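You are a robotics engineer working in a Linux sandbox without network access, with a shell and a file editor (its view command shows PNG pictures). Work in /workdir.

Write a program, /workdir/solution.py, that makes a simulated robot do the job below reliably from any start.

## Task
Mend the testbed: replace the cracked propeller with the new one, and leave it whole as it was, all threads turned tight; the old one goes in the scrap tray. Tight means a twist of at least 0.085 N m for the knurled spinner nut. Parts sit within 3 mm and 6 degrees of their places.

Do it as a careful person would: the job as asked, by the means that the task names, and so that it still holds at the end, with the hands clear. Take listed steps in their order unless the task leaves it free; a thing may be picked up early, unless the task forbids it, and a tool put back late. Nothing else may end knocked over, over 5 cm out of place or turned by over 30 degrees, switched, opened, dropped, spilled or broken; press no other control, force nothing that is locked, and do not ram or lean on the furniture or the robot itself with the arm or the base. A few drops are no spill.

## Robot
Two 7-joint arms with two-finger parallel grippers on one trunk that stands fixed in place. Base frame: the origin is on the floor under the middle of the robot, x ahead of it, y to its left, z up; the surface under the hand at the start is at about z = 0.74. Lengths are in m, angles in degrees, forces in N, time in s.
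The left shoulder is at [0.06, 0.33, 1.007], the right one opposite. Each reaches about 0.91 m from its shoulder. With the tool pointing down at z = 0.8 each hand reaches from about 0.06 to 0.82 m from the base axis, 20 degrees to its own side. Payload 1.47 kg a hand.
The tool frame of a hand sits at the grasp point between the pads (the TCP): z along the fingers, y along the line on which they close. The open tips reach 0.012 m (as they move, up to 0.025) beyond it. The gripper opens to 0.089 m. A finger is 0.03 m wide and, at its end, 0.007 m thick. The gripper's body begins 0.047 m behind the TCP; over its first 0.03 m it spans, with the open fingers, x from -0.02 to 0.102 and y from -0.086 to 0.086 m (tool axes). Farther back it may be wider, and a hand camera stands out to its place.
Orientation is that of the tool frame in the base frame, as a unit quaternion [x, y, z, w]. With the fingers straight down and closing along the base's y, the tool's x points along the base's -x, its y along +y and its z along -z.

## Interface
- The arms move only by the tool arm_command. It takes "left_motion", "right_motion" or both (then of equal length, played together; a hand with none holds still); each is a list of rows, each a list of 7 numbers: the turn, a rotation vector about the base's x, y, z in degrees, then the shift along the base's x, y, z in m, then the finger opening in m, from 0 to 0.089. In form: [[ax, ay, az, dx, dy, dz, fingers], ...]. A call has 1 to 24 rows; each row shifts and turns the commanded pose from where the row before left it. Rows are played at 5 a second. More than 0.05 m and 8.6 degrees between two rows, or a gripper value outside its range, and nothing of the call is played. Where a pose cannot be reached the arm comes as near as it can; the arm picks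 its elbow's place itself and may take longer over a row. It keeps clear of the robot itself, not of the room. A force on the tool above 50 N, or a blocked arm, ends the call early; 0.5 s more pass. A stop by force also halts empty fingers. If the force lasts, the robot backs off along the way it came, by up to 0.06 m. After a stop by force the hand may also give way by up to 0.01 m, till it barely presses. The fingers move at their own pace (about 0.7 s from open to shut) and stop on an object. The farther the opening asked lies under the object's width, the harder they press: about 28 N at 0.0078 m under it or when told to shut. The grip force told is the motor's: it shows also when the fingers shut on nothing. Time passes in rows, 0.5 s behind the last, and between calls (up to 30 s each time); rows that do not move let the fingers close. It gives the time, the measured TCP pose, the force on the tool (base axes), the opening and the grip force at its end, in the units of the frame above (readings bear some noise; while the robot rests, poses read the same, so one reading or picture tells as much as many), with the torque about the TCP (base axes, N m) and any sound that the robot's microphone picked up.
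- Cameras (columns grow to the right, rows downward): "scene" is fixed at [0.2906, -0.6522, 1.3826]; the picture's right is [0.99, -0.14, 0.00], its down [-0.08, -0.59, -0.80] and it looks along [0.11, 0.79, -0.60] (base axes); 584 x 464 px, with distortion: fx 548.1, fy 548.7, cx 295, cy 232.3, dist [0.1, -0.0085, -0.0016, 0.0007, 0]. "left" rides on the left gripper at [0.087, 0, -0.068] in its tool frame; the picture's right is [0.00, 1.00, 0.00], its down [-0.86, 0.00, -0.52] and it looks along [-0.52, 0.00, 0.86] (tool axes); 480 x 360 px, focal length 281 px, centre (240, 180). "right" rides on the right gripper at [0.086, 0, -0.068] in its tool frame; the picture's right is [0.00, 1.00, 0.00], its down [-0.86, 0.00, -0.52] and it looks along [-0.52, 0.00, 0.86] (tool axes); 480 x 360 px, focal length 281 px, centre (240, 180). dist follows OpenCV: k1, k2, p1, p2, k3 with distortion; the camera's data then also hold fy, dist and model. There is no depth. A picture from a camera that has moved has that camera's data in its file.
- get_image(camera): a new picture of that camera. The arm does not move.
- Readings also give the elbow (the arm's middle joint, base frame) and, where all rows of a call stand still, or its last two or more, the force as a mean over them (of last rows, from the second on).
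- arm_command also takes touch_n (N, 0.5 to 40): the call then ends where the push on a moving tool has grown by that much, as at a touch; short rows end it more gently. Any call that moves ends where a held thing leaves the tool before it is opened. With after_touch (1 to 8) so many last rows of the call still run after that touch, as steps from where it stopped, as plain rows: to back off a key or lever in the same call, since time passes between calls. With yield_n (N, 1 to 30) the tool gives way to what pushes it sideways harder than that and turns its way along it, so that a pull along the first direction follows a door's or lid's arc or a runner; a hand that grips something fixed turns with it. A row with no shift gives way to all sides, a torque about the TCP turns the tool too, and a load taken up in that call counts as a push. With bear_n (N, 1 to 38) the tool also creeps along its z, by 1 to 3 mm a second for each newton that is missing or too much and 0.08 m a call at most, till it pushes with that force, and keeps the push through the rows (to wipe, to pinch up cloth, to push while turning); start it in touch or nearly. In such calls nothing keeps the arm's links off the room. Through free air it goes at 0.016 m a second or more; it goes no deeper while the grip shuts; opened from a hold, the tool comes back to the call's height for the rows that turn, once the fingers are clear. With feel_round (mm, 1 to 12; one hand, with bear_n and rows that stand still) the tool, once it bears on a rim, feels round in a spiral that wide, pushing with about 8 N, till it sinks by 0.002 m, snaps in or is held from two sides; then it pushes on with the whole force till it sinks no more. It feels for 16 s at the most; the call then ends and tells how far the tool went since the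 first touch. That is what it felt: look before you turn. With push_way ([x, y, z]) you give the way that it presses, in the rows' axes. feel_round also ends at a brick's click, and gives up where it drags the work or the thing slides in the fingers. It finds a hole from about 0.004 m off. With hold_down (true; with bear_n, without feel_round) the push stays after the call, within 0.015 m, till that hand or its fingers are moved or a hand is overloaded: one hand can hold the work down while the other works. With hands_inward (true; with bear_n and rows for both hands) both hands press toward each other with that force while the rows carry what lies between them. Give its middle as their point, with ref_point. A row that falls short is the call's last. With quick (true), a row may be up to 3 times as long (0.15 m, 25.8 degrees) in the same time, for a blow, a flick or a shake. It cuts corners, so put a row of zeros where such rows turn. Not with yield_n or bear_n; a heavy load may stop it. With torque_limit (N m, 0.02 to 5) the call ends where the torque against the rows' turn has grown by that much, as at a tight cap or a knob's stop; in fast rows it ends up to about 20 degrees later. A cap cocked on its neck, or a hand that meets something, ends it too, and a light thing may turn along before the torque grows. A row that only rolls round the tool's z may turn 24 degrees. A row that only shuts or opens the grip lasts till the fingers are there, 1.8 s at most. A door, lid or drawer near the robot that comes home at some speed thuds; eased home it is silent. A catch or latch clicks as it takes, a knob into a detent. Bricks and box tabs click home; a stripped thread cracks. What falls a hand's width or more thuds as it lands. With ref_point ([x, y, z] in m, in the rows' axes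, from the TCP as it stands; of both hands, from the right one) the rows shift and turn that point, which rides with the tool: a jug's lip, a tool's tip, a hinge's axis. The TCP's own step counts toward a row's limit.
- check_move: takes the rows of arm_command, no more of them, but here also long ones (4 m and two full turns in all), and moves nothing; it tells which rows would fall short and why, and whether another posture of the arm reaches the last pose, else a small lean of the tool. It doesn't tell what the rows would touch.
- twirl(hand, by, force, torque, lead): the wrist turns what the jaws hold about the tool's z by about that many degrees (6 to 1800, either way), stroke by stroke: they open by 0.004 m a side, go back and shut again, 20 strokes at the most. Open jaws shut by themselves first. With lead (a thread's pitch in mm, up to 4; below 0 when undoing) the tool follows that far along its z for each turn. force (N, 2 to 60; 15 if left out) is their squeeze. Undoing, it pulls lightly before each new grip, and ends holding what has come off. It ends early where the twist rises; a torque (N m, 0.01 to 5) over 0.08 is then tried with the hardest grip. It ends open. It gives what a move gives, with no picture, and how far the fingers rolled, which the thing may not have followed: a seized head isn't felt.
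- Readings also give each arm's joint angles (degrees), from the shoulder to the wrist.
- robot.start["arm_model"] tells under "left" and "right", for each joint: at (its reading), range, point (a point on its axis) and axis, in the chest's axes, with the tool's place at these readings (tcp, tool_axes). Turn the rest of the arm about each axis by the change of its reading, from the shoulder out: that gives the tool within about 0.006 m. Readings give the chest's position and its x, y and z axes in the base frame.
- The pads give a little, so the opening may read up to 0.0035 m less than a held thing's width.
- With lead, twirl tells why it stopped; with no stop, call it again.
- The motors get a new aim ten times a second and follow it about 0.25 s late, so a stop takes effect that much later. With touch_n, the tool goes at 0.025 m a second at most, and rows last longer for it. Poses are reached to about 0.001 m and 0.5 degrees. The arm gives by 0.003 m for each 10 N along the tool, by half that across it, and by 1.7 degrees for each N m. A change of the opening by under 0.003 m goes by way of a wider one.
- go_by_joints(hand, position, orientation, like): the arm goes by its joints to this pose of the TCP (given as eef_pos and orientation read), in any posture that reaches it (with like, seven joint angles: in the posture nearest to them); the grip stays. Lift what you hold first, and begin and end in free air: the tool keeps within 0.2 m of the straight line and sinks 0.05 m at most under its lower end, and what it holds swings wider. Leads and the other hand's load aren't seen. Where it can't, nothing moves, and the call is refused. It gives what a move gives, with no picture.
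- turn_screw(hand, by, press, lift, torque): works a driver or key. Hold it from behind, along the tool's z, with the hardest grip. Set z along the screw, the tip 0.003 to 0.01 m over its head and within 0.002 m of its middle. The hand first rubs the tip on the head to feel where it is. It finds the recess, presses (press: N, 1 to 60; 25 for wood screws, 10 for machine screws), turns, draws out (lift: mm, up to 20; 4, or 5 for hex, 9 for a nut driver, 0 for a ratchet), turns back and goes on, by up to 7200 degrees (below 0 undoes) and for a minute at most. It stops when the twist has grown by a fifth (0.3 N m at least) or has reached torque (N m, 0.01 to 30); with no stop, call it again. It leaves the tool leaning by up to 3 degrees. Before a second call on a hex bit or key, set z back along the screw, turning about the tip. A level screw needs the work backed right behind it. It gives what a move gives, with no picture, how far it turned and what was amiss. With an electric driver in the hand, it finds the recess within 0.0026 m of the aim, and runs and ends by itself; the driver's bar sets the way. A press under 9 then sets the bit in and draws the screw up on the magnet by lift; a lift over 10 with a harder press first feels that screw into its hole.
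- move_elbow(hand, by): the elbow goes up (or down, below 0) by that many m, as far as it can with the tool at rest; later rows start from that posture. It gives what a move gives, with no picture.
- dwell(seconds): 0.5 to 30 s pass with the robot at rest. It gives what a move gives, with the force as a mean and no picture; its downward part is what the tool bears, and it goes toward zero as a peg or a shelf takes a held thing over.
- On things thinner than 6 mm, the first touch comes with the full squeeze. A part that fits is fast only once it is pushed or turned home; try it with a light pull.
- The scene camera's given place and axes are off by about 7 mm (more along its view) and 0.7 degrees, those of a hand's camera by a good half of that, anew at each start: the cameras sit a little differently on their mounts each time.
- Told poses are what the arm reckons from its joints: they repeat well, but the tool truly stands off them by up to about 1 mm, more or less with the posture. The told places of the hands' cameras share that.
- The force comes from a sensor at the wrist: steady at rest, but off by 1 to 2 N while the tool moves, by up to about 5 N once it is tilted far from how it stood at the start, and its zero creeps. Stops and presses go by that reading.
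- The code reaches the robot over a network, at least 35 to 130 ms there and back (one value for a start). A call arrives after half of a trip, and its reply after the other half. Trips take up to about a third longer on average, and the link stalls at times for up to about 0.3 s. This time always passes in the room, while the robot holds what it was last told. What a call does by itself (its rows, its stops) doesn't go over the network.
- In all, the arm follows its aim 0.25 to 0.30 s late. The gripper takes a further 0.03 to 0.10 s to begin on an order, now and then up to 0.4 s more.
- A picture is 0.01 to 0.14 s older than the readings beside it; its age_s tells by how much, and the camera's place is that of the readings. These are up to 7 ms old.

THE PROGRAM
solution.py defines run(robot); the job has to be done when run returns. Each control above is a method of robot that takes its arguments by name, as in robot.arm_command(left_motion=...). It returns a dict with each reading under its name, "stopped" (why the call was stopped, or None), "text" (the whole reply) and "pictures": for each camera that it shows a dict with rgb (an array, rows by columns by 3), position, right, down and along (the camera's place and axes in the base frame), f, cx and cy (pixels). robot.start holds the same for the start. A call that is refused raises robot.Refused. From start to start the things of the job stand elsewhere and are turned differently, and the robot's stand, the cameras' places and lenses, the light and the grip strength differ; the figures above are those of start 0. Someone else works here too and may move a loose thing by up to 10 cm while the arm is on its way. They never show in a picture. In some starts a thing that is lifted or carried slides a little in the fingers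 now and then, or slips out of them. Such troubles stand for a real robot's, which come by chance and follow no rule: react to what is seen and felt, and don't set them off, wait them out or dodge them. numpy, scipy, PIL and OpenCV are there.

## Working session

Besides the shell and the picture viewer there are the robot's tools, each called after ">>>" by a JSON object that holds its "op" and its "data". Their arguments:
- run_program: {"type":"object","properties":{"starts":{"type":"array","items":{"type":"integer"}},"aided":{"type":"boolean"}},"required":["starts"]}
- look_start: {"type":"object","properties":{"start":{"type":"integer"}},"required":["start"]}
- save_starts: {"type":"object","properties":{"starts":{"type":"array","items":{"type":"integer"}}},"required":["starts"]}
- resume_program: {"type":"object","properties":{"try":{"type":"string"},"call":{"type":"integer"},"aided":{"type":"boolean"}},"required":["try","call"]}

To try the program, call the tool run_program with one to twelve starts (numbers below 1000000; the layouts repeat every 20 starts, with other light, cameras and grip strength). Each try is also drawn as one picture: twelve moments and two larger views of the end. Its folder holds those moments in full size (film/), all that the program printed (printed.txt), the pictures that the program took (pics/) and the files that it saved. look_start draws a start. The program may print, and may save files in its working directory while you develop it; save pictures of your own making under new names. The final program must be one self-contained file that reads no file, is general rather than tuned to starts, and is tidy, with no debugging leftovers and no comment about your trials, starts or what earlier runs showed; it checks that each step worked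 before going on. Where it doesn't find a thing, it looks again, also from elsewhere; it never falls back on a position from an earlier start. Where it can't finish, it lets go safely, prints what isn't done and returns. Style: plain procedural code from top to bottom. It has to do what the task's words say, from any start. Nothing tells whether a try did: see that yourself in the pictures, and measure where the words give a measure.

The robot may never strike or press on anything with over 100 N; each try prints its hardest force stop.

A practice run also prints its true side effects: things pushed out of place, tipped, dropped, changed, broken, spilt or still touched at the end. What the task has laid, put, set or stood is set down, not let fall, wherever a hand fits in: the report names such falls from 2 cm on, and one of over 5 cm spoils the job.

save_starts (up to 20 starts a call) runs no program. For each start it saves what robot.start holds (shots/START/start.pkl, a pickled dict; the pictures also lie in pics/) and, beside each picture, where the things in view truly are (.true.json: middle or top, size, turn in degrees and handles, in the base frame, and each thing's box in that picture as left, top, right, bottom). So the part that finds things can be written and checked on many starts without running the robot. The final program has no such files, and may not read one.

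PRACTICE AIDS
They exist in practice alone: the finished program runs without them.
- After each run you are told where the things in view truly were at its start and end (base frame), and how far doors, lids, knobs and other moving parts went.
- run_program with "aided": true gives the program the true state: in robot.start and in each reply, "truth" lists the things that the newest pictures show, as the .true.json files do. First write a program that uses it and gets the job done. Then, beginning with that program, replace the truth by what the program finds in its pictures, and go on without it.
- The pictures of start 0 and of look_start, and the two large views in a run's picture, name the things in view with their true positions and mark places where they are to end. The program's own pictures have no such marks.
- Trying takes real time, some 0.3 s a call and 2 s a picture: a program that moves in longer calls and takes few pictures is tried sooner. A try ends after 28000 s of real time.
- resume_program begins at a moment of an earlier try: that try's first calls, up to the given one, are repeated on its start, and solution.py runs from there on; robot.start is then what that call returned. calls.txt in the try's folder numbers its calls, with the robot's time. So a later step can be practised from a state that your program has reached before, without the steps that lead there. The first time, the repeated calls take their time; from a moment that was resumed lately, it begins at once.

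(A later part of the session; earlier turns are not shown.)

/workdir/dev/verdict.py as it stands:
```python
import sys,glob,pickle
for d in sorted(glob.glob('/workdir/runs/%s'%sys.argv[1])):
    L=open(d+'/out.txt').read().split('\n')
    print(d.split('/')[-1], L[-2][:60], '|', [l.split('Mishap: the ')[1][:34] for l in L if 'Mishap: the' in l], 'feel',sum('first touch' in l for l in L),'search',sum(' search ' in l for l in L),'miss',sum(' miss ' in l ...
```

>>> {"op": "run_program", "data": {"starts": [101,104,106,108,115,117,122,125,133,139], "aided": true}}

```text
start 101: the program ran to its end; ended at 704 s after 274 calls; force stops 0; side effects: none; picture: runs/036_start101/film.png
truly, at the start (base frame, m): new propeller middle [0.262, 0.008, 0.756], turned -65.0 degrees; thick washer middle [0.413, 0.15, 0.815], turned -90.0 degrees; wire guard middle [0.413, 0.15, 0.833], turned -90.0 degrees; knurled spinner nut middle [0.413, 0.15, 0.83], turned -90.0 degrees; cracked propeller middle [0.413, 0.15, 0.806], turned -90.0 degrees; scrap top [0.452, -0.017, 0.744], turned 163.0 degrees; scrap tray middle [0.452, -0.017, 0.751], turned 163.0 degrees; propeller block middle [0.262, 0.008, 0.748], turned -65.0 degrees; motor carton middle [0.338, -0.29, 0.75], turned -84.0 degrees; yellow plug middle [0.475, 0.57, 0.746], turned -180.0 degrees; blue plug middle [0.365, 0.587, 0.746], turned -180.0 degrees; red plug middle [0.42, 0.632, 0.746], turned -180.0 degrees; testbed leaflet middle [0.699, 0.056, 0.873], turned -82.0 degrees; green plug middle [0.31, 0.62, 0.746], turned -180.0 degrees
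truly, at the end (base frame, m): new propeller middle [0.413, 0.151, 0.806], turned -90.0 degrees; thick washer middle [0.413, 0.15, 0.815], turned -89.0 degrees; wire guard middle [0.412, 0.15, 0.833], turned -90.0 degrees; knurled spinner nut middle [0.413, 0.15, 0.83], turned 111.0 degrees; cracked propeller middle [0.452, -0.017, 0.748], turned -17.0 degrees; scrap top [0.452, -0.017, 0.744], turned 163.0 degrees; teal mailer left front ear middle [0.271, -0.479, 0.741], turned to -0.0 degrees (shut 90.0, open 0.0); teal mailer left outer wall middle [0.349, -0.466, 0.741], turned to -0.0 degrees (shut 90.0, open 0.0); teal mailer left wall top middle [0.349, -0.432, 0.741], turned to -0.0 degrees (shut 90.0, open 0.0); teal mailer front wall middle [0.27, -0.58, 0.741], turned to 0.0 degrees (shut 90.0, open 0.0); teal mailer left inner wall middle [0.349, -0.399, 0.741], turned to -0.0 degrees (shut 90.0, open 0.0); teal mailer middle [0.349, -0.58, 0.741], turned -90.0 degrees; teal mailer left back ear middle [0.427, -0.479, 0.741], turned to 0.0 degrees (shut 90.0, open 0.0); teal mailer back wall middle [0.428, -0.58, 0.741], turned to -0.0 degrees (shut 90.0, open 0.0); motor carton middle [0.338, -0.29, 0.75], turned -84.0 degrees; teal mailer right front ear middle [0.271, -0.681, 0.741], turned to -0.0 degrees (shut 90.0, open 0.0)
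truly, parts that move: teal mailer left front ear turns from 90 (shut) to 0 (open) degrees: -0 at the start, -0 to -0 on the way, -0 at the end; teal mailer left outer wall turns from 90 (shut) to 0 (open) degrees: -0 at the start, -0 to -0 on the way, -0 at the end; teal mailer left wall top turns from 90 (shut) to 0 (open) degrees: -0 at the start, -0 to -0 on the way, -0 at the end; teal mailer front wall turns from 90 (shut) to 0 (open) degrees: 0 at the start, 0 to 0 on the way, 0 at the end; teal mailer left inner wall turns from 90 (shut) to 0 (open) degrees: -0 at the start, -0 to -0 on the way, -0 at the end; teal mailer left back ear turns from 90 (shut) to 0 (open) degrees: 0 at the start, 0 to 0 on the way, 0 at the end; teal mailer back wall turns from 90 (shut) to 0 (open) degrees: -0 at the start, -0 to -0 on the way, -0 at the end; teal mailer right front ear turns from 90 (shut) to 0 (open) degrees: -0 at the start, -0 to -0 on the way, -0 at the end
The testbed is mended.

start 104: the program ran to its end; ended at 105 s after 114 calls; force stops 0; side effects: none; picture: runs/036_start104/film.png
truly, at the start (base frame, m): new propeller middle [0.28, -0.132, 0.756], turned -87.0 degrees; thick washer middle [0.413, 0.05, 0.815], turned -90.0 degrees; wire guard middle [0.413, 0.05, 0.833], turned -90.0 degrees; knurled spinner nut middle [0.413, 0.05, 0.83], turned -90.0 degrees; cracked propeller middle [0.413, 0.05, 0.806], turned -90.0 degrees; scrap top [0.446, -0.097, 0.744], turned 4.0 degrees; scrap tray middle [0.446, -0.097, 0.751], turned 4.0 degrees; propeller block middle [0.28, -0.132, 0.748], turned -87.0 degrees; motor carton middle [0.338, -0.39, 0.75], turned -84.0 degrees
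truly, at the end (base frame, m): new propeller middle [0.28, -0.132, 0.756], turned -87.0 degrees; thick washer middle [0.413, 0.05, 0.815], turned -90.0 degrees; wire guard middle [0.413, 0.05, 0.833], turned -90.0 degrees; knurled spinner nut middle [0.413, 0.05, 0.83], turned -90.0 degrees; cracked propeller middle [0.413, 0.05, 0.806], turned -90.0 degrees; green plug middle [0.31, 0.52, 0.746], turned -180.0 degrees; blue plug middle [0.365, 0.487, 0.746], turned -180.0 degrees; teal mailer left inner wall middle [0.349, -0.499, 0.741], turned to -0.0 degrees (shut 90.0, open 0.0); motor carton middle [0.338, -0.39, 0.75], turned -84.0 degrees; teal mailer left wall top middle [0.349, -0.532, 0.741], turned to -0.0 degrees (shut 90.0, open 0.0); teal mailer left front ear middle [0.271, -0.579, 0.741], turned to -0.0 degrees (shut 90.0, open 0.0); teal mailer left outer wall middle [0.349, -0.566, 0.741], turned to -0.0 degrees (shut 90.0, open 0.0); red plug middle [0.42, 0.532, 0.746], turned -180.0 degrees; teal mailer left back ear middle [0.427, -0.579, 0.741], turned to 0.0 degrees (shut 90.0, open 0.0); yellow plug middle [0.475, 0.47, 0.746], turned -180.0 degrees; teal mailer front wall middle [0.27, -0.68, 0.741], turned to 0.0 degrees (shut 90.0, open 0.0)
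truly, parts that move: teal mailer left inner wall turns from 90 (shut) to 0 (open) degrees: -0 at the start, -0 to -0 on the way, -0 at the end; teal mailer left wall top turns from 90 (shut) to 0 (open) degrees: -0 at the start, -0 to -0 on the way, -0 at the end; teal mailer left front ear turns from 90 (shut) to 0 (open) degrees: -0 at the start, -0 to -0 on the way, -0 at the end; teal mailer left outer wall turns from 90 (shut) to 0 (open) degrees: -0 at the start, -0 to -0 on the way, -0 at the end; teal mailer left back ear turns from 90 (shut) to 0 (open) degrees: 0 at the start, 0 to 0 on the way, 0 at the end; teal mailer front wall turns from 90 (shut) to 0 (open) degrees: 0 at the start, 0 to 0 on the way, 0 at the end
Mishap: the left camera could not be calibrated
Mishap: the left camera could not be calibrated
Mishap: the left camera could not be calibrated
Mishap: the left camera could not be calibrated
Mishap: the left camera could not be calibrated
Mishap: the left camera could not be calibrated
Mishap: the left camera could not be calibrated
Mishap: the left camera could not be calibrated
Mishap: the left camera could not be calibrated
Mishap: the left camera could not be calibrated
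Stopped: a step failed again and again. Not done: take off guard, nut and washer; lay the cracked propeller in the tray; fit the new propeller, the washer and the nut; fit the guard.

start 106: the program ran to its end; ended at 721 s after 275 calls; force stops 0; side effects: none; picture: runs/036_start106/film.png
truly, at the start (base frame, m): new propeller middle [0.377, -0.058, 0.756], turned -110.0 degrees; thick washer middle [0.513, 0.15, 0.815], turned -90.0 degrees; wire guard middle [0.513, 0.15, 0.833], turned -90.0 degrees; knurled spinner nut middle [0.513, 0.15, 0.83], turned -90.0 degrees; cracked propeller middle [0.513, 0.15, 0.806], turned -90.0 degrees; scrap top [0.548, -0.08, 0.744], turned -90.0 degrees; propeller block middle [0.377, -0.058, 0.748], turned -110.0 degrees; testbed leaflet middle [0.757, 0.198, 0.873], turned -82.0 degrees; yellow plug middle [0.575, 0.57, 0.746], turned -180.0 degrees; blue plug middle [0.465, 0.587, 0.746], turned -180.0 degrees; scrap tray middle [0.548, -0.08, 0.751], turned -90.0 degrees; motor carton middle [0.438, -0.29, 0.75], turned -84.0 degrees; red plug middle [0.52, 0.632, 0.746], turned -180.0 degrees; green plug middle [0.41, 0.62, 0.746], turned -180.0 degrees
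truly, at the end (base frame, m): new propeller middle [0.513, 0.151, 0.806], turned -90.0 degrees; thick washer middle [0.513, 0.15, 0.815], turned -90.0 degrees; wire guard middle [0.513, 0.151, 0.833], turned -90.0 degrees; knurled spinner nut middle [0.513, 0.15, 0.83], turned 112.0 degrees; cracked propeller middle [0.549, -0.079, 0.748], turned -90.0 degrees; scrap top [0.548, -0.08, 0.744], turned -90.0 degrees; teal mailer left front ear middle [0.371, -0.479, 0.741], turned to -0.0 degrees (shut 90.0, open 0.0); teal mailer front wall middle [0.37, -0.58, 0.741], turned to 0.0 degrees (shut 90.0, open 0.0); teal mailer left outer wall middle [0.449, -0.466, 0.741], turned to -0.0 degrees (shut 90.0, open 0.0); teal mailer left wall top middle [0.449, -0.432, 0.741], turned to -0.0 degrees (shut 90.0, open 0.0); teal mailer left inner wall middle [0.449, -0.399, 0.741], turned to -0.0 degrees (shut 90.0, open 0.0); teal mailer middle [0.449, -0.58, 0.741], turned -90.0 degrees; teal mailer right front ear middle [0.371, -0.681, 0.741], turned to -0.0 degrees (shut 90.0, open 0.0); motor carton middle [0.438, -0.29, 0.75], turned -84.0 degrees; teal mailer left back ear middle [0.527, -0.479, 0.741], turned to 0.0 degrees (shut 90.0, open 0.0); teal mailer back wall middle [0.528, -0.58, 0.741], turned to -0.0 degrees (shut 90.0, open 0.0)
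truly, parts that move: teal mailer left front ear turns from 90 (shut) to 0 (open) degrees: -0 at the start, -0 to -0 on the way, -0 at the end; teal mailer front wall turns from 90 (shut) to 0 (open) degrees: 0 at the start, 0 to 0 on the way, 0 at the end; teal mailer left outer wall turns from 90 (shut) to 0 (open) degrees: -0 at the start, -0 to -0 on the way, -0 at the end; teal mailer left wall top turns from 90 (shut) to 0 (open) degrees: -0 at the start, -0 to -0 on the way, -0 at the end; teal mailer left inner wall turns from 90 (shut) to 0 (open) degrees: -0 at the start, -0 to -0 on the way, -0 at the end; teal mailer right front ear turns from 90 (shut) to 0 (open) degrees: -0 at the start, -0 to -0 on the way, -0 at the end; teal mailer left back ear turns from 90 (shut) to 0 (open) degrees: 0 at the start, 0 to 0 on the way, 0 at the end; teal mailer back wall turns from 90 (shut) to 0 (open) degrees: -0 at the start, -0 to -0 on the way, -0 at the end
The testbed is mended.

start 108: the program ran to its end; ended at 728 s after 276 calls; force stops 0; side effects: none; picture: runs/036_start108/film.png
truly, at the start (base frame, m): new propeller middle [0.356, -0.112, 0.756], turned -74.0 degrees; thick washer middle [0.413, 0.1, 0.815], turned -90.0 degrees; wire guard middle [0.413, 0.1, 0.833], turned -90.0 degrees; knurled spinner nut middle [0.413, 0.1, 0.83], turned -90.0 degrees; cracked propeller middle [0.413, 0.1, 0.806], turned -90.0 degrees; scrap top [0.448, -0.13, 0.744], turned -90.0 degrees; propeller block middle [0.356, -0.112, 0.748], turned -74.0 degrees; scrap tray middle [0.448, -0.13, 0.751], turned -90.0 degrees; motor carton middle [0.338, -0.34, 0.75], turned -84.0 degrees
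truly, at the end (base frame, m): new propeller middle [0.413, 0.1, 0.806], turned -90.0 degrees; thick washer middle [0.413, 0.1, 0.815], turned -90.0 degrees; wire guard middle [0.413, 0.1, 0.833], turned -90.0 degrees; knurled spinner nut middle [0.413, 0.1, 0.83], turned 112.0 degrees; teal mailer left front ear middle [0.271, -0.529, 0.741], turned to -0.0 degrees (shut 90.0, open 0.0); teal mailer left wall top middle [0.349, -0.482, 0.741], turned to -0.0 degrees (shut 90.0, open 0.0); teal mailer left inner wall middle [0.349, -0.449, 0.741], turned to -0.0 degrees (shut 90.0, open 0.0); teal mailer left outer wall middle [0.349, -0.516, 0.741], turned to -0.0 degrees (shut 90.0, open 0.0); teal mailer front wall middle [0.27, -0.63, 0.741], turned to 0.0 degrees (shut 90.0, open 0.0); teal mailer left back ear middle [0.427, -0.529, 0.741], turned to 0.0 degrees (shut 90.0, open 0.0); teal mailer middle [0.349, -0.63, 0.741], turned -90.0 degrees; teal mailer back wall middle [0.428, -0.63, 0.741], turned to -0.0 degrees (shut 90.0, open 0.0); teal mailer left lid wing middle [0.506, -0.536, 0.741], turned to 0.0 degrees (shut 90.0, open 0.0); teal mailer right front ear middle [0.271, -0.731, 0.741], turned to -0.0 degrees (shut 90.0, open 0.0); teal mailer lid middle [0.506, -0.63, 0.741], turned to -0.0 degrees (shut 90.0, open 0.0); teal mailer right outer wall middle [0.349, -0.744, 0.741], turned to -0.0 degrees (shut 90.0, open 0.0)
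truly, parts that move: teal mailer left wall top turns from 90 (shut) to 0 (open) degrees: -0 at the start, -0 to -0 on the way, -0 at the end; teal mailer left inner wall turns from 90 (shut) to 0 (open) degrees: -0 at the start, -0 to -0 on the way, -0 at the end; teal mailer left outer wall turns from 90 (shut) to 0 (open) degrees: -0 at the start, -0 to -0 on the way, -0 at the end; teal mailer back wall turns from 90 (shut) to 0 (open) degrees: -0 at the start, -0 to -0 on the way, -0 at the end; teal mailer left lid wing turns from 90 (shut) to 0 (open) degrees: 0 at the start, 0 to 0 on the way, 0 at the end; teal mailer lid turns from 90 (shut) to 0 (open) degrees: -0 at the start, -0 to -0 on the way, -0 at the end; teal mailer left front ear turns from 90 (shut) to 0 (open) degrees: -0 at the start, -0 to -0 on the way, -0 at the end; teal mailer front wall turns from 90 (shut) to 0 (open) degrees: 0 at the start, 0 to 0 on the way, 0 at the end
The testbed is mended.

start 115: the program ran to its end; ended at 1329 s after 438 calls; force stops 0; side effects: none; picture: runs/036_start115/film.png
truly, at the start (base frame, m): new propeller middle [0.394, -0.09, 0.756], turned -73.0 degrees; thick washer middle [0.463, 0.15, 0.815], turned -90.0 degrees; wire guard middle [0.463, 0.15, 0.833], turned -90.0 degrees; knurled spinner nut middle [0.463, 0.15, 0.83], turned -90.0 degrees; cracked propeller middle [0.463, 0.15, 0.806], turned -90.0 degrees; scrap top [0.498, -0.08, 0.744], turned -90.0 degrees; propeller block middle [0.394, -0.09, 0.748], turned -73.0 degrees; scrap tray middle [0.498, -0.08, 0.751], turned -90.0 degrees; motor carton middle [0.388, -0.29, 0.75], turned -84.0 degrees
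truly, at the end (base frame, m): new propeller middle [0.463, 0.151, 0.806], turned -91.0 degrees; thick washer middle [0.463, 0.15, 0.815], turned -140.0 degrees; wire guard middle [0.464, 0.15, 0.833], turned -90.0 degrees; knurled spinner nut middle [0.463, 0.15, 0.83], turned -67.0 degrees; teal mailer left front ear middle [0.321, -0.479, 0.741], turned to -0.0 degrees (shut 90.0, open 0.0); teal mailer front wall middle [0.32, -0.58, 0.741], turned to 0.0 degrees (shut 90.0, open 0.0); teal mailer left outer wall middle [0.399, -0.466, 0.741], turned to -0.0 degrees (shut 90.0, open 0.0); teal mailer left wall top middle [0.399, -0.432, 0.741], turned to -0.0 degrees (shut 90.0, open 0.0); teal mailer left inner wall middle [0.399, -0.399, 0.741], turned to -0.0 degrees (shut 90.0, open 0.0); green plug middle [0.36, 0.62, 0.746], turned -180.0 degrees; teal mailer middle [0.399, -0.58, 0.741], turned -90.0 degrees; blue plug middle [0.415, 0.587, 0.746], turned -180.0 degrees; teal mailer right front ear middle [0.321, -0.681, 0.741], turned to -0.0 degrees (shut 90.0, open 0.0); teal mailer back wall middle [0.478, -0.58, 0.741], turned to -0.0 degrees (shut 90.0, open 0.0); red plug middle [0.47, 0.632, 0.746], turned -180.0 degrees; teal mailer right outer wall middle [0.399, -0.694, 0.741], turned to -0.0 degrees (shut 90.0, open 0.0)
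truly, parts that move: teal mailer left outer wall turns from 90 (shut) to 0 (open) degrees: -0 at the start, -0 to -0 on the way, -0 at the end; teal mailer left wall top turns from 90 (shut) to 0 (open) degrees: -0 at the start, -0 to -0 on the way, -0 at the end; teal mailer left inner wall turns from 90 (shut) to 0 (open) degrees: -0 at the start, -0 to -0 on the way, -0 at the end; teal mailer left back ear turns from 90 (shut) to 0 (open) degrees: 0 at the start, 0 to 0 on the way, 0 at the end; teal mailer left lid wing turns from 90 (shut) to 0 (open) degrees: 0 at the start, 0 to 0 on the way, 0 at the end; teal mailer lid turns from 90 (shut) to 0 (open) degrees: -0 at the start, -0 to -0 on the way, -0 at the end; teal mailer left front ear turns from 90 (shut) to 0 (open) degrees: -0 at the start, -0 to -0 on the way, -0 at the end; teal mailer front wall turns from 90 (shut) to 0 (open) degrees: 0 at the start, 0 to 0 on the way, 0 at the end
The testbed is mended.

start 117: the program ran to its end; ended at 714 s after 274 calls; force stops 0; side effects: none; picture: runs/036_start117/film.png
truly, at the start (base frame, m): new propeller middle [0.346, 0.055, 0.756], turned -103.0 degrees; thick washer middle [0.513, 0.15, 0.815], turned -90.0 degrees; wire guard middle [0.513, 0.15, 0.833], turned -90.0 degrees; knurled spinner nut middle [0.513, 0.15, 0.83], turned -90.0 degrees; cracked propeller middle [0.513, 0.15, 0.806], turned -90.0 degrees; scrap top [0.548, -0.08, 0.744], turned -90.0 degrees; propeller block middle [0.346, 0.055, 0.748], turned -103.0 degrees; scrap tray middle [0.548, -0.08, 0.751], turned -90.0 degrees; motor carton middle [0.438, -0.29, 0.75], turned -84.0 degrees; blue plug middle [0.465, 0.587, 0.746], turned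 -180.0 degrees; teal mailer left inner wall middle [0.449, -0.399, 0.741], turned to -0.0 degrees (shut 90.0, open 0.0)
truly, at the end (base frame, m): new propeller middle [0.513, 0.15, 0.806], turned -90.0 degrees; thick washer middle [0.513, 0.15, 0.815], turned -90.0 degrees; wire guard middle [0.513, 0.15, 0.833], turned -90.0 degrees; knurled spinner nut middle [0.513, 0.15, 0.83], turned 112.0 degrees; teal mailer left front ear middle [0.371, -0.479, 0.741], turned to -0.0 degrees (shut 90.0, open 0.0); teal mailer front wall middle [0.37, -0.58, 0.741], turned to 0.0 degrees (shut 90.0, open 0.0); teal mailer left outer wall middle [0.449, -0.466, 0.741], turned to -0.0 degrees (shut 90.0, open 0.0); teal mailer middle [0.449, -0.58, 0.741], turned -90.0 degrees; teal mailer right front ear middle [0.371, -0.681, 0.741], turned to -0.0 degrees (shut 90.0, open 0.0); teal mailer back wall middle [0.528, -0.58, 0.741], turned to -0.0 degrees (shut 90.0, open 0.0); teal mailer right outer wall middle [0.449, -0.694, 0.741], turned to -0.0 degrees (shut 90.0, open 0.0)
truly, parts that move: teal mailer left inner wall turns from 90 (shut) to 0 (open) degrees: -0 at the start, -0 to -0 on the way, -0 at the end; teal mailer left front ear turns from 90 (shut) to 0 (open) degrees: -0 at the start, -0 to -0 on the way, -0 at the end; teal mailer front wall turns from 90 (shut) to 0 (open) degrees: 0 at the start, 0 to 0 on the way, 0 at the end; teal mailer left outer wall turns from 90 (shut) to 0 (open) degrees: -0 at the start, -0 to -0 on the way, -0 at the end; teal mailer left wall top turns from 90 (shut) to 0 (open) degrees: -0 at the start, -0 to -0 on the way, -0 at the end; teal mailer right front ear turns from 90 (shut) to 0 (open) degrees: -0 at the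 start, -0 to -0 on the way, -0 at the end; teal mailer left back ear turns from 90 (shut) to 0 (open) degrees: 0 at the start, 0 to 0 on the way, 0 at the end; teal mailer back wall turns from 90 (shut) to 0 (open) degrees: -0 at the start, -0 to -0 on the way, -0 at the end
The testbed is mended.

start 122: the program ran to its end; ended at 729 s after 275 calls; force stops 0; side effects: none; picture: runs/036_start122/film.png
truly, at the start (base frame, m): new propeller middle [0.396, -0.163, 0.756], turned -106.0 degrees; thick washer middle [0.463, 0.05, 0.815], turned -90.0 degrees; wire guard middle [0.463, 0.05, 0.833], turned -90.0 degrees; knurled spinner nut middle [0.463, 0.05, 0.83], turned -90.0 degrees; cracked propeller middle [0.463, 0.05, 0.806], turned -90.0 degrees; scrap top [0.498, -0.18, 0.744], turned -90.0 degrees; propeller block middle [0.396, -0.163, 0.748], turned -106.0 degrees; scrap tray middle [0.498, -0.18, 0.751], turned -90.0 degrees
truly, at the end (base frame, m): new propeller middle [0.463, 0.051, 0.806], turned -91.0 degrees; thick washer middle [0.463, 0.051, 0.815], turned -90.0 degrees; wire guard middle [0.463, 0.05, 0.833], turned -90.0 degrees; knurled spinner nut middle [0.463, 0.05, 0.83], turned 112.0 degrees; green plug middle [0.36, 0.52, 0.746], turned -180.0 degrees; teal mailer left front ear middle [0.321, -0.579, 0.741], turned to -0.0 degrees (shut 90.0, open 0.0); teal mailer left inner wall middle [0.399, -0.499, 0.741], turned to -0.0 degrees (shut 90.0, open 0.0); blue plug middle [0.415, 0.487, 0.746], turned -180.0 degrees; teal mailer left wall top middle [0.399, -0.532, 0.741], turned to -0.0 degrees (shut 90.0, open 0.0); teal mailer left outer wall middle [0.399, -0.566, 0.741], turned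 to -0.0 degrees (shut 90.0, open 0.0); red plug middle [0.47, 0.532, 0.746], turned -180.0 degrees; teal mailer front wall middle [0.32, -0.68, 0.741], turned to 0.0 degrees (shut 90.0, open 0.0); teal mailer left back ear middle [0.477, -0.579, 0.741], turned to 0.0 degrees (shut 90.0, open 0.0); teal mailer middle [0.399, -0.68, 0.741], turned -90.0 degrees; yellow plug middle [0.525, 0.47, 0.746], turned -180.0 degrees; teal mailer back wall middle [0.478, -0.68, 0.741], turned to -0.0 degrees (shut 90.0, open 0.0)
truly, parts that move: teal mailer left inner wall turns from 90 (shut) to 0 (open) degrees: -0 at the start, -0 to -0 on the way, -0 at the end; teal mailer left wall top turns from 90 (shut) to 0 (open) degrees: -0 at the start, -0 to -0 on the way, -0 at the end; teal mailer left outer wall turns from 90 (shut) to 0 (open) degrees: -0 at the start, -0 to -0 on the way, -0 at the end; teal mailer left back ear turns from 90 (shut) to 0 (open) degrees: 0 at the start, 0 to 0 on the way, 0 at the end; teal mailer left lid wing turns from 90 (shut) to 0 (open) degrees: 0 at the start, 0 to 0 on the way, 0 at the end; teal mailer left front ear turns from 90 (shut) to 0 (open) degrees: -0 at the start, -0 to -0 on the way, -0 at the end; teal mailer front wall turns from 90 (shut) to 0 (open) degrees: 0 at the start, 0 to 0 on the way, 0 at the end; teal mailer back wall turns from 90 (shut) to 0 (open) degrees: -0 at the start, -0 to -0 on the way, -0 at the end
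The testbed is mended.

start 125: the program ran to its end; ended at 728 s after 275 calls; force stops 0; side effects: none; picture: runs/036_start125/film.png
truly, at the start (base frame, m): new propeller middle [0.396, -0.169, 0.756], turned -123.0 degrees; thick washer middle [0.513, 0.05, 0.815], turned -90.0 degrees; wire guard middle [0.513, 0.05, 0.833], turned -90.0 degrees; knurled spinner nut middle [0.513, 0.05, 0.83], turned -90.0 degrees; cracked propeller middle [0.513, 0.05, 0.806], turned -90.0 degrees; scrap top [0.548, -0.18, 0.744], turned -90.0 degrees; propeller block middle [0.396, -0.169, 0.748], turned -123.0 degrees; scrap tray middle [0.548, -0.18, 0.751], turned -90.0 degrees; motor carton middle [0.438, -0.39, 0.75], turned -84.0 degrees
truly, at the end (base frame, m): new propeller middle [0.513, 0.051, 0.806], turned -90.0 degrees; thick washer middle [0.513, 0.051, 0.815], turned -89.0 degrees; wire guard middle [0.513, 0.05, 0.833], turned -90.0 degrees; knurled spinner nut middle [0.513, 0.05, 0.83], turned 112.0 degrees; cracked propeller middle [0.548, -0.18, 0.748], turned -90.0 degrees; scrap top [0.548, -0.18, 0.744], turned -90.0 degrees; teal mailer left front ear middle [0.371, -0.579, 0.741], turned to -0.0 degrees (shut 90.0, open 0.0); motor carton middle [0.438, -0.39, 0.75], turned -84.0 degrees; teal mailer left inner wall middle [0.449, -0.499, 0.741], turned to -0.0 degrees (shut 90.0, open 0.0); teal mailer left wall top middle [0.449, -0.532, 0.741], turned to -0.0 degrees (shut 90.0, open 0.0); teal mailer left outer wall middle [0.449, -0.566, 0.741], turned to -0.0 degrees (shut 90.0, open 0.0); teal mailer front wall middle [0.37, -0.68, 0.741], turned to 0.0 degrees (shut 90.0, open 0.0); teal mailer middle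 [0.449, -0.68, 0.741], turned -90.0 degrees; teal mailer left back ear middle [0.527, -0.579, 0.741], turned to 0.0 degrees (shut 90.0, open 0.0)
truly, parts that move: teal mailer left inner wall turns from 90 (shut) to 0 (open) degrees: -0 at the start, -0 to -0 on the way, -0 at the end; teal mailer left wall top turns from 90 (shut) to 0 (open) degrees: -0 at the start, -0 to -0 on the way, -0 at the end; teal mailer left outer wall turns from 90 (shut) to 0 (open) degrees: -0 at the start, -0 to -0 on the way, -0 at the end; teal mailer left back ear turns from 90 (shut) to 0 (open) degrees: 0 at the start, 0 to 0 on the way, 0 at the end; teal mailer left lid wing turns from 90 (shut) to 0 (open) degrees: 0 at the start, 0 to 0 on the way, 0 at the end; teal mailer left front ear turns from 90 (shut) to 0 (open) degrees: -0 at the start, -0 to -0 on the way, -0 at the end; teal mailer front wall turns from 90 (shut) to 0 (open) degrees: 0 at the start, 0 to 0 on the way, 0 at the end
The testbed is mended.

start 133: the program ran to its end; ended at 723 s after 275 calls; force stops 0; side effects: none; picture: runs/036_start133/film.png
truly, at the start (base frame, m): new propeller middle [0.266, -0.04, 0.756], turned -118.0 degrees; thick washer middle [0.413, 0.15, 0.815], turned -90.0 degrees; wire guard middle [0.413, 0.15, 0.833], turned -90.0 degrees; knurled spinner nut middle [0.413, 0.15, 0.83], turned -90.0 degrees; cracked propeller middle [0.413, 0.15, 0.806], turned -90.0 degrees; scrap top [0.448, -0.08, 0.744], turned -90.0 degrees; scrap tray middle [0.448, -0.08, 0.751], turned -90.0 degrees; propeller block middle [0.266, -0.04, 0.748], turned -118.0 degrees; motor carton middle [0.338, -0.29, 0.75], turned -84.0 degrees; testbed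 leaflet middle [0.679, 0.169, 0.873], turned -86.0 degrees; yellow plug middle [0.475, 0.57, 0.746], turned 180.0 degrees; blue plug middle [0.365, 0.587, 0.746], turned 180.0 degrees; red plug middle [0.42, 0.632, 0.746], turned 180.0 degrees; green plug middle [0.31, 0.62, 0.746], turned 180.0 degrees
truly, at the end (base frame, m): new propeller middle [0.413, 0.15, 0.806], turned -91.0 degrees; thick washer middle [0.413, 0.15, 0.815], turned -88.0 degrees; wire guard middle [0.413, 0.15, 0.833], turned -90.0 degrees; knurled spinner nut middle [0.413, 0.15, 0.83], turned 113.0 degrees; cracked propeller middle [0.448, -0.079, 0.748], turned -91.0 degrees; scrap top [0.448, -0.08, 0.744], turned -90.0 degrees; teal mailer left front ear middle [0.271, -0.479, 0.741], turned to -0.0 degrees (shut 90.0, open 0.0); teal mailer left outer wall middle [0.349, -0.466, 0.741], turned to -0.0 degrees (shut 90.0, open 0.0); teal mailer left wall top middle [0.349, -0.432, 0.741], turned to -0.0 degrees (shut 90.0, open 0.0); teal mailer front wall middle [0.269, -0.58, 0.741], turned to 0.0 degrees (shut 90.0, open 0.0); teal mailer left inner wall middle [0.349, -0.399, 0.741], turned to -0.0 degrees (shut 90.0, open 0.0); teal mailer middle [0.349, -0.58, 0.741], turned -90.0 degrees; blue plug middle [0.365, 0.587, 0.746], turned 180.0 degrees; green plug middle [0.31, 0.62, 0.746], turned 180.0 degrees; teal mailer left back ear middle [0.426, -0.479, 0.741], turned to 0.0 degrees (shut 90.0, open 0.0); teal mailer back wall middle [0.428, -0.58, 0.741], turned to -0.0 degrees (shut 90.0, open 0.0)
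truly, parts that move: teal mailer left inner wall turns from 90 (shut) to 0 (open) degrees: -0 at the start, -0 to -0 on the way, -0 at the end; teal mailer left lid wing turns from 90 (shut) to 0 (open) degrees: 0 at the start, 0 to 0 on the way, 0 at the end; teal mailer left wall top turns from 90 (shut) to 0 (open) degrees: -0 at the start, -0 to -0 on the way, -0 at the end; teal mailer left front ear turns from 90 (shut) to 0 (open) degrees: -0 at the start, -0 to -0 on the way, -0 at the end; teal mailer left outer wall turns from 90 (shut) to 0 (open) degrees: -0 at the start, -0 to -0 on the way, -0 at the end; teal mailer front wall turns from 90 (shut) to 0 (open) degrees: 0 at the start, 0 to 0 on the way, 0 at the end; teal mailer left back ear turns from 90 (shut) to 0 (open) degrees: 0 at the start, 0 to 0 on the way, 0 at the end; teal mailer back wall turns from 90 (shut) to 0 (open) degrees: -0 at the start, -0 to -0 on the way, -0 at the end
The testbed is mended.

start 139: the program ran to its end; ended at 891 s after 382 calls; force stops 0; side effects: none; picture: runs/036_start139/film.png
truly, at the start (base frame, m): new propeller middle [0.344, -0.111, 0.756], turned -107.0 degrees; thick washer middle [0.463, 0.1, 0.815], turned -90.0 degrees; wire guard middle [0.463, 0.1, 0.833], turned -90.0 degrees; knurled spinner nut middle [0.463, 0.1, 0.83], turned -90.0 degrees; cracked propeller middle [0.463, 0.1, 0.806], turned -90.0 degrees; scrap top [0.466, -0.133, 0.744], turned 110.0 degrees; propeller block middle [0.344, -0.111, 0.748], turned -107.0 degrees; scrap tray middle [0.466, -0.133, 0.751], turned 110.0 degrees; motor carton middle [0.388, -0.34, 0.75], turned -84.0 degrees; testbed leaflet middle [0.73, 0.052, 0.873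], turned -92.0 degrees; blue plug middle [0.415, 0.537, 0.746], turned -180.0 degrees; yellow plug middle [0.525, 0.52, 0.746], turned -180.0 degrees
truly, at the end (base frame, m): new propeller middle [0.463, 0.1, 0.806], turned -86.0 degrees; thick washer middle [0.463, 0.1, 0.815], turned -21.0 degrees; wire guard middle [0.463, 0.101, 0.833], turned -90.0 degrees; knurled spinner nut middle [0.463, 0.1, 0.83], turned -128.0 degrees; teal mailer left front ear middle [0.321, -0.529, 0.741], turned to -0.0 degrees (shut 90.0, open 0.0); teal mailer left wall top middle [0.399, -0.482, 0.741], turned to -0.0 degrees (shut 90.0, open 0.0); teal mailer left inner wall middle [0.399, -0.449, 0.741], turned to -0.0 degrees (shut 90.0, open 0.0); teal mailer left outer wall middle [0.399, -0.516, 0.741], turned to -0.0 degrees (shut 90.0, open 0.0); teal mailer front wall middle [0.32, -0.63, 0.741], turned to 0.0 degrees (shut 90.0, open 0.0); motor carton middle [0.388, -0.34, 0.75], turned -84.0 degrees; teal mailer middle [0.399, -0.63, 0.741], turned -90.0 degrees; teal mailer left back ear middle [0.477, -0.529, 0.741], turned to 0.0 degrees (shut 90.0, open 0.0); teal mailer back wall middle [0.478, -0.63, 0.741], turned to -0.0 degrees (shut 90.0, open 0.0); teal mailer right front ear middle [0.321, -0.731, 0.741], turned to -0.0 degrees (shut 90.0, open 0.0); teal mailer right outer wall middle [0.399, -0.744, 0.741], turned to -0.0 degrees (shut 90.0, open 0.0)
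truly, parts that move: teal mailer left wall top turns from 90 (shut) to 0 (open) degrees: -0 at the start, -0 to -0 on the way, -0 at the end; teal mailer left inner wall turns from 90 (shut) to 0 (open) degrees: -0 at the start, -0 to -0 on the way, -0 at the end; teal mailer left outer wall turns from 90 (shut) to 0 (open) degrees: -0 at the start, -0 to -0 on the way, -0 at the end; teal mailer left back ear turns from 90 (shut) to 0 (open) degrees: 0 at the start, 0 to 0 on the way, 0 at the end; teal mailer left lid wing turns from 90 (shut) to 0 (open) degrees: 0 at the start, 0 to 0 on the way, 0 at the end; teal mailer left front ear turns from 90 (shut) to 0 (open) degrees: -0 at the start, -0 to -0 on the way, -0 at the end; teal mailer front wall turns from 90 (shut) to 0 (open) degrees: 0 at the start, 0 to 0 on the way, 0 at the end; teal mailer back wall turns from 90 (shut) to 0 (open) degrees: -0 at the start, -0 to -0 on the way, -0 at the end
Mishap: the guard has slipped out
Mishap: the washer has slipped out
Mishap: the nut has slipped out
The testbed is mended.
```

```bash
cd /workdir/dev; python3 verdict.py '036*'
```

```text
036_start101  704.2 PRINT The testbed is mended. | [] feel 0 search 3 miss 0
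036_start104  104.5 #113 withdraw right | ['left camera could not be calibrate', 'left camera could not be calibrate', 'left camera could not be calibrate', 'left camera could not be calibrate', 'left camera could not be calibrate', 'left camera could not be calibrate', 'left camera could not be calibrate', 'left camera could not be calibrate', 'left camera could not be calibrate', 'left camera could not be calibrate'] feel 0 search 0 miss 0
036_start106  720.7 PRINT The testbed is mended. | [] feel 0 search 3 miss 0
036_start108  728.0 PRINT The testbed is mended. | [] feel 2 search 3 miss 0
036_start115 1328.4 PRINT The testbed is mended. | [] feel 2 search 4 miss 0
036_start117  713.6 PRINT The testbed is mended. | [] feel 0 search 3 miss 0
036_start122  728.9 PRINT The testbed is mended. | [] feel 1 search 3 miss 0
036_start125  727.9 PRINT The testbed is mended. | [] feel 1 search 3 miss 0
036_start133  723.1 PRINT The testbed is mended. | [] feel 1 search 3 miss 0
036_start139  890.9 PRINT The testbed is mended. | ['guard has slipped out', 'washer has slipped out', 'nut has slipped out'] feel 1 search 5 miss 0
```

```bash
cd /workdir; ls; ls runs | tail -30; cat runs/036_start104/out.txt | head -80; ls runs/036_start104
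```

```text
dev
m.png
pics
runs
shots
solution.py
start0
028_start12
028_start16
028_start18
029_start0
029_start14
029_start3
029_start5
029_start7
029_start9
030_start3
031_start3
032_start5
033_start14
034_start0
034_start10
034_start13
034_start19
034_start2
034_start7
035_start10
036_start101
036_start104
036_start106
036_start108
036_start115
036_start117
036_start122
036_start125
036_start133
036_start139
   0.0 #0 withdraw right
   4.2 #1 find_testbed left
   6.0    -> (0.4156 0.0461 0.7400 y0.2 t0.0)
   6.0 #4 calibrate left
  14.5 PRINT Mishap: the left camera could not be calibrated
  14.5 #13 recover left
  18.2 #15 calibrate left
  24.1 PRINT Mishap: the left camera could not be calibrated
  24.1 #24 recover left
  27.8 #26 calibrate left
  33.6 PRINT Mishap: the left camera could not be calibrated
  33.6 #35 recover left
  37.3 #37 calibrate left
  43.2 PRINT Mishap: the left camera could not be calibrated
  43.2 #46 recover left
  46.9 #48 calibrate left
  52.8 PRINT Mishap: the left camera could not be calibrated
  52.8 #57 recover left
  56.4 #59 calibrate left
  62.3 PRINT Mishap: the left camera could not be calibrated
  62.3 #68 recover left
  66.0 #70 calibrate left
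  71.8 PRINT Mishap: the left camera could not be calibrated
  71.8 #79 recover left
  75.5 #81 calibrate left
  81.3 PRINT Mishap: the left camera could not be calibrated
  81.3 #90 recover left
  84.9 #92 calibrate left
  90.8 PRINT Mishap: the left camera could not be calibrated
  90.8 #101 recover left
  94.4 #103 calibrate left
 100.3 PRINT Mishap: the left camera could not be calibrated
 100.3 PRINT Stopped: a step failed again and again. Not done: take off guard, nut and washer; lay the cracked propeller in the tray; fit the new propeller, the washer and the nut; fit the guard.
 100.3 #112 give_up left
 100.3 #112 let_go left
 100.3 #112 withdraw left
 104.5 #113 give_up right
 104.5 #113 let_go right
 104.5 #113 withdraw right
calls.txt
film
film.png
out.txt
pics
printed.txt
solution.py
v004.pkl
v004.png
v007.pkl
v007.png
v010.pkl
v010.png
v013.pkl
v013.png
v018.pkl
v018.png
v021.pkl
v021.png
v024.pkl
v024.png
v029.pkl
v029.png
v032.pkl
v032.png
v035.pkl
v035.png
v040.pkl
v040.png
v043.pkl
v043.png
v046.pkl
v046.png
v051.pkl
v051.png
v054.pkl
v054.png
v057.pkl
v057.png
v062.pkl
v062.png
v065.pkl
v065.png
v068.pkl
v068.png
v073.pkl
v073.png
v076.pkl
v076.png
v079.pkl
v079.png
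v084.pkl
v084.png
v087.pkl
v087.png
v090.pkl
v090.png
v095.pkl
v095.png
v098.pkl
v098.png
v101.pkl
v101.png
v106.pkl
v106.png
v109.pkl
v109.png
v112.pkl
v112.png
```

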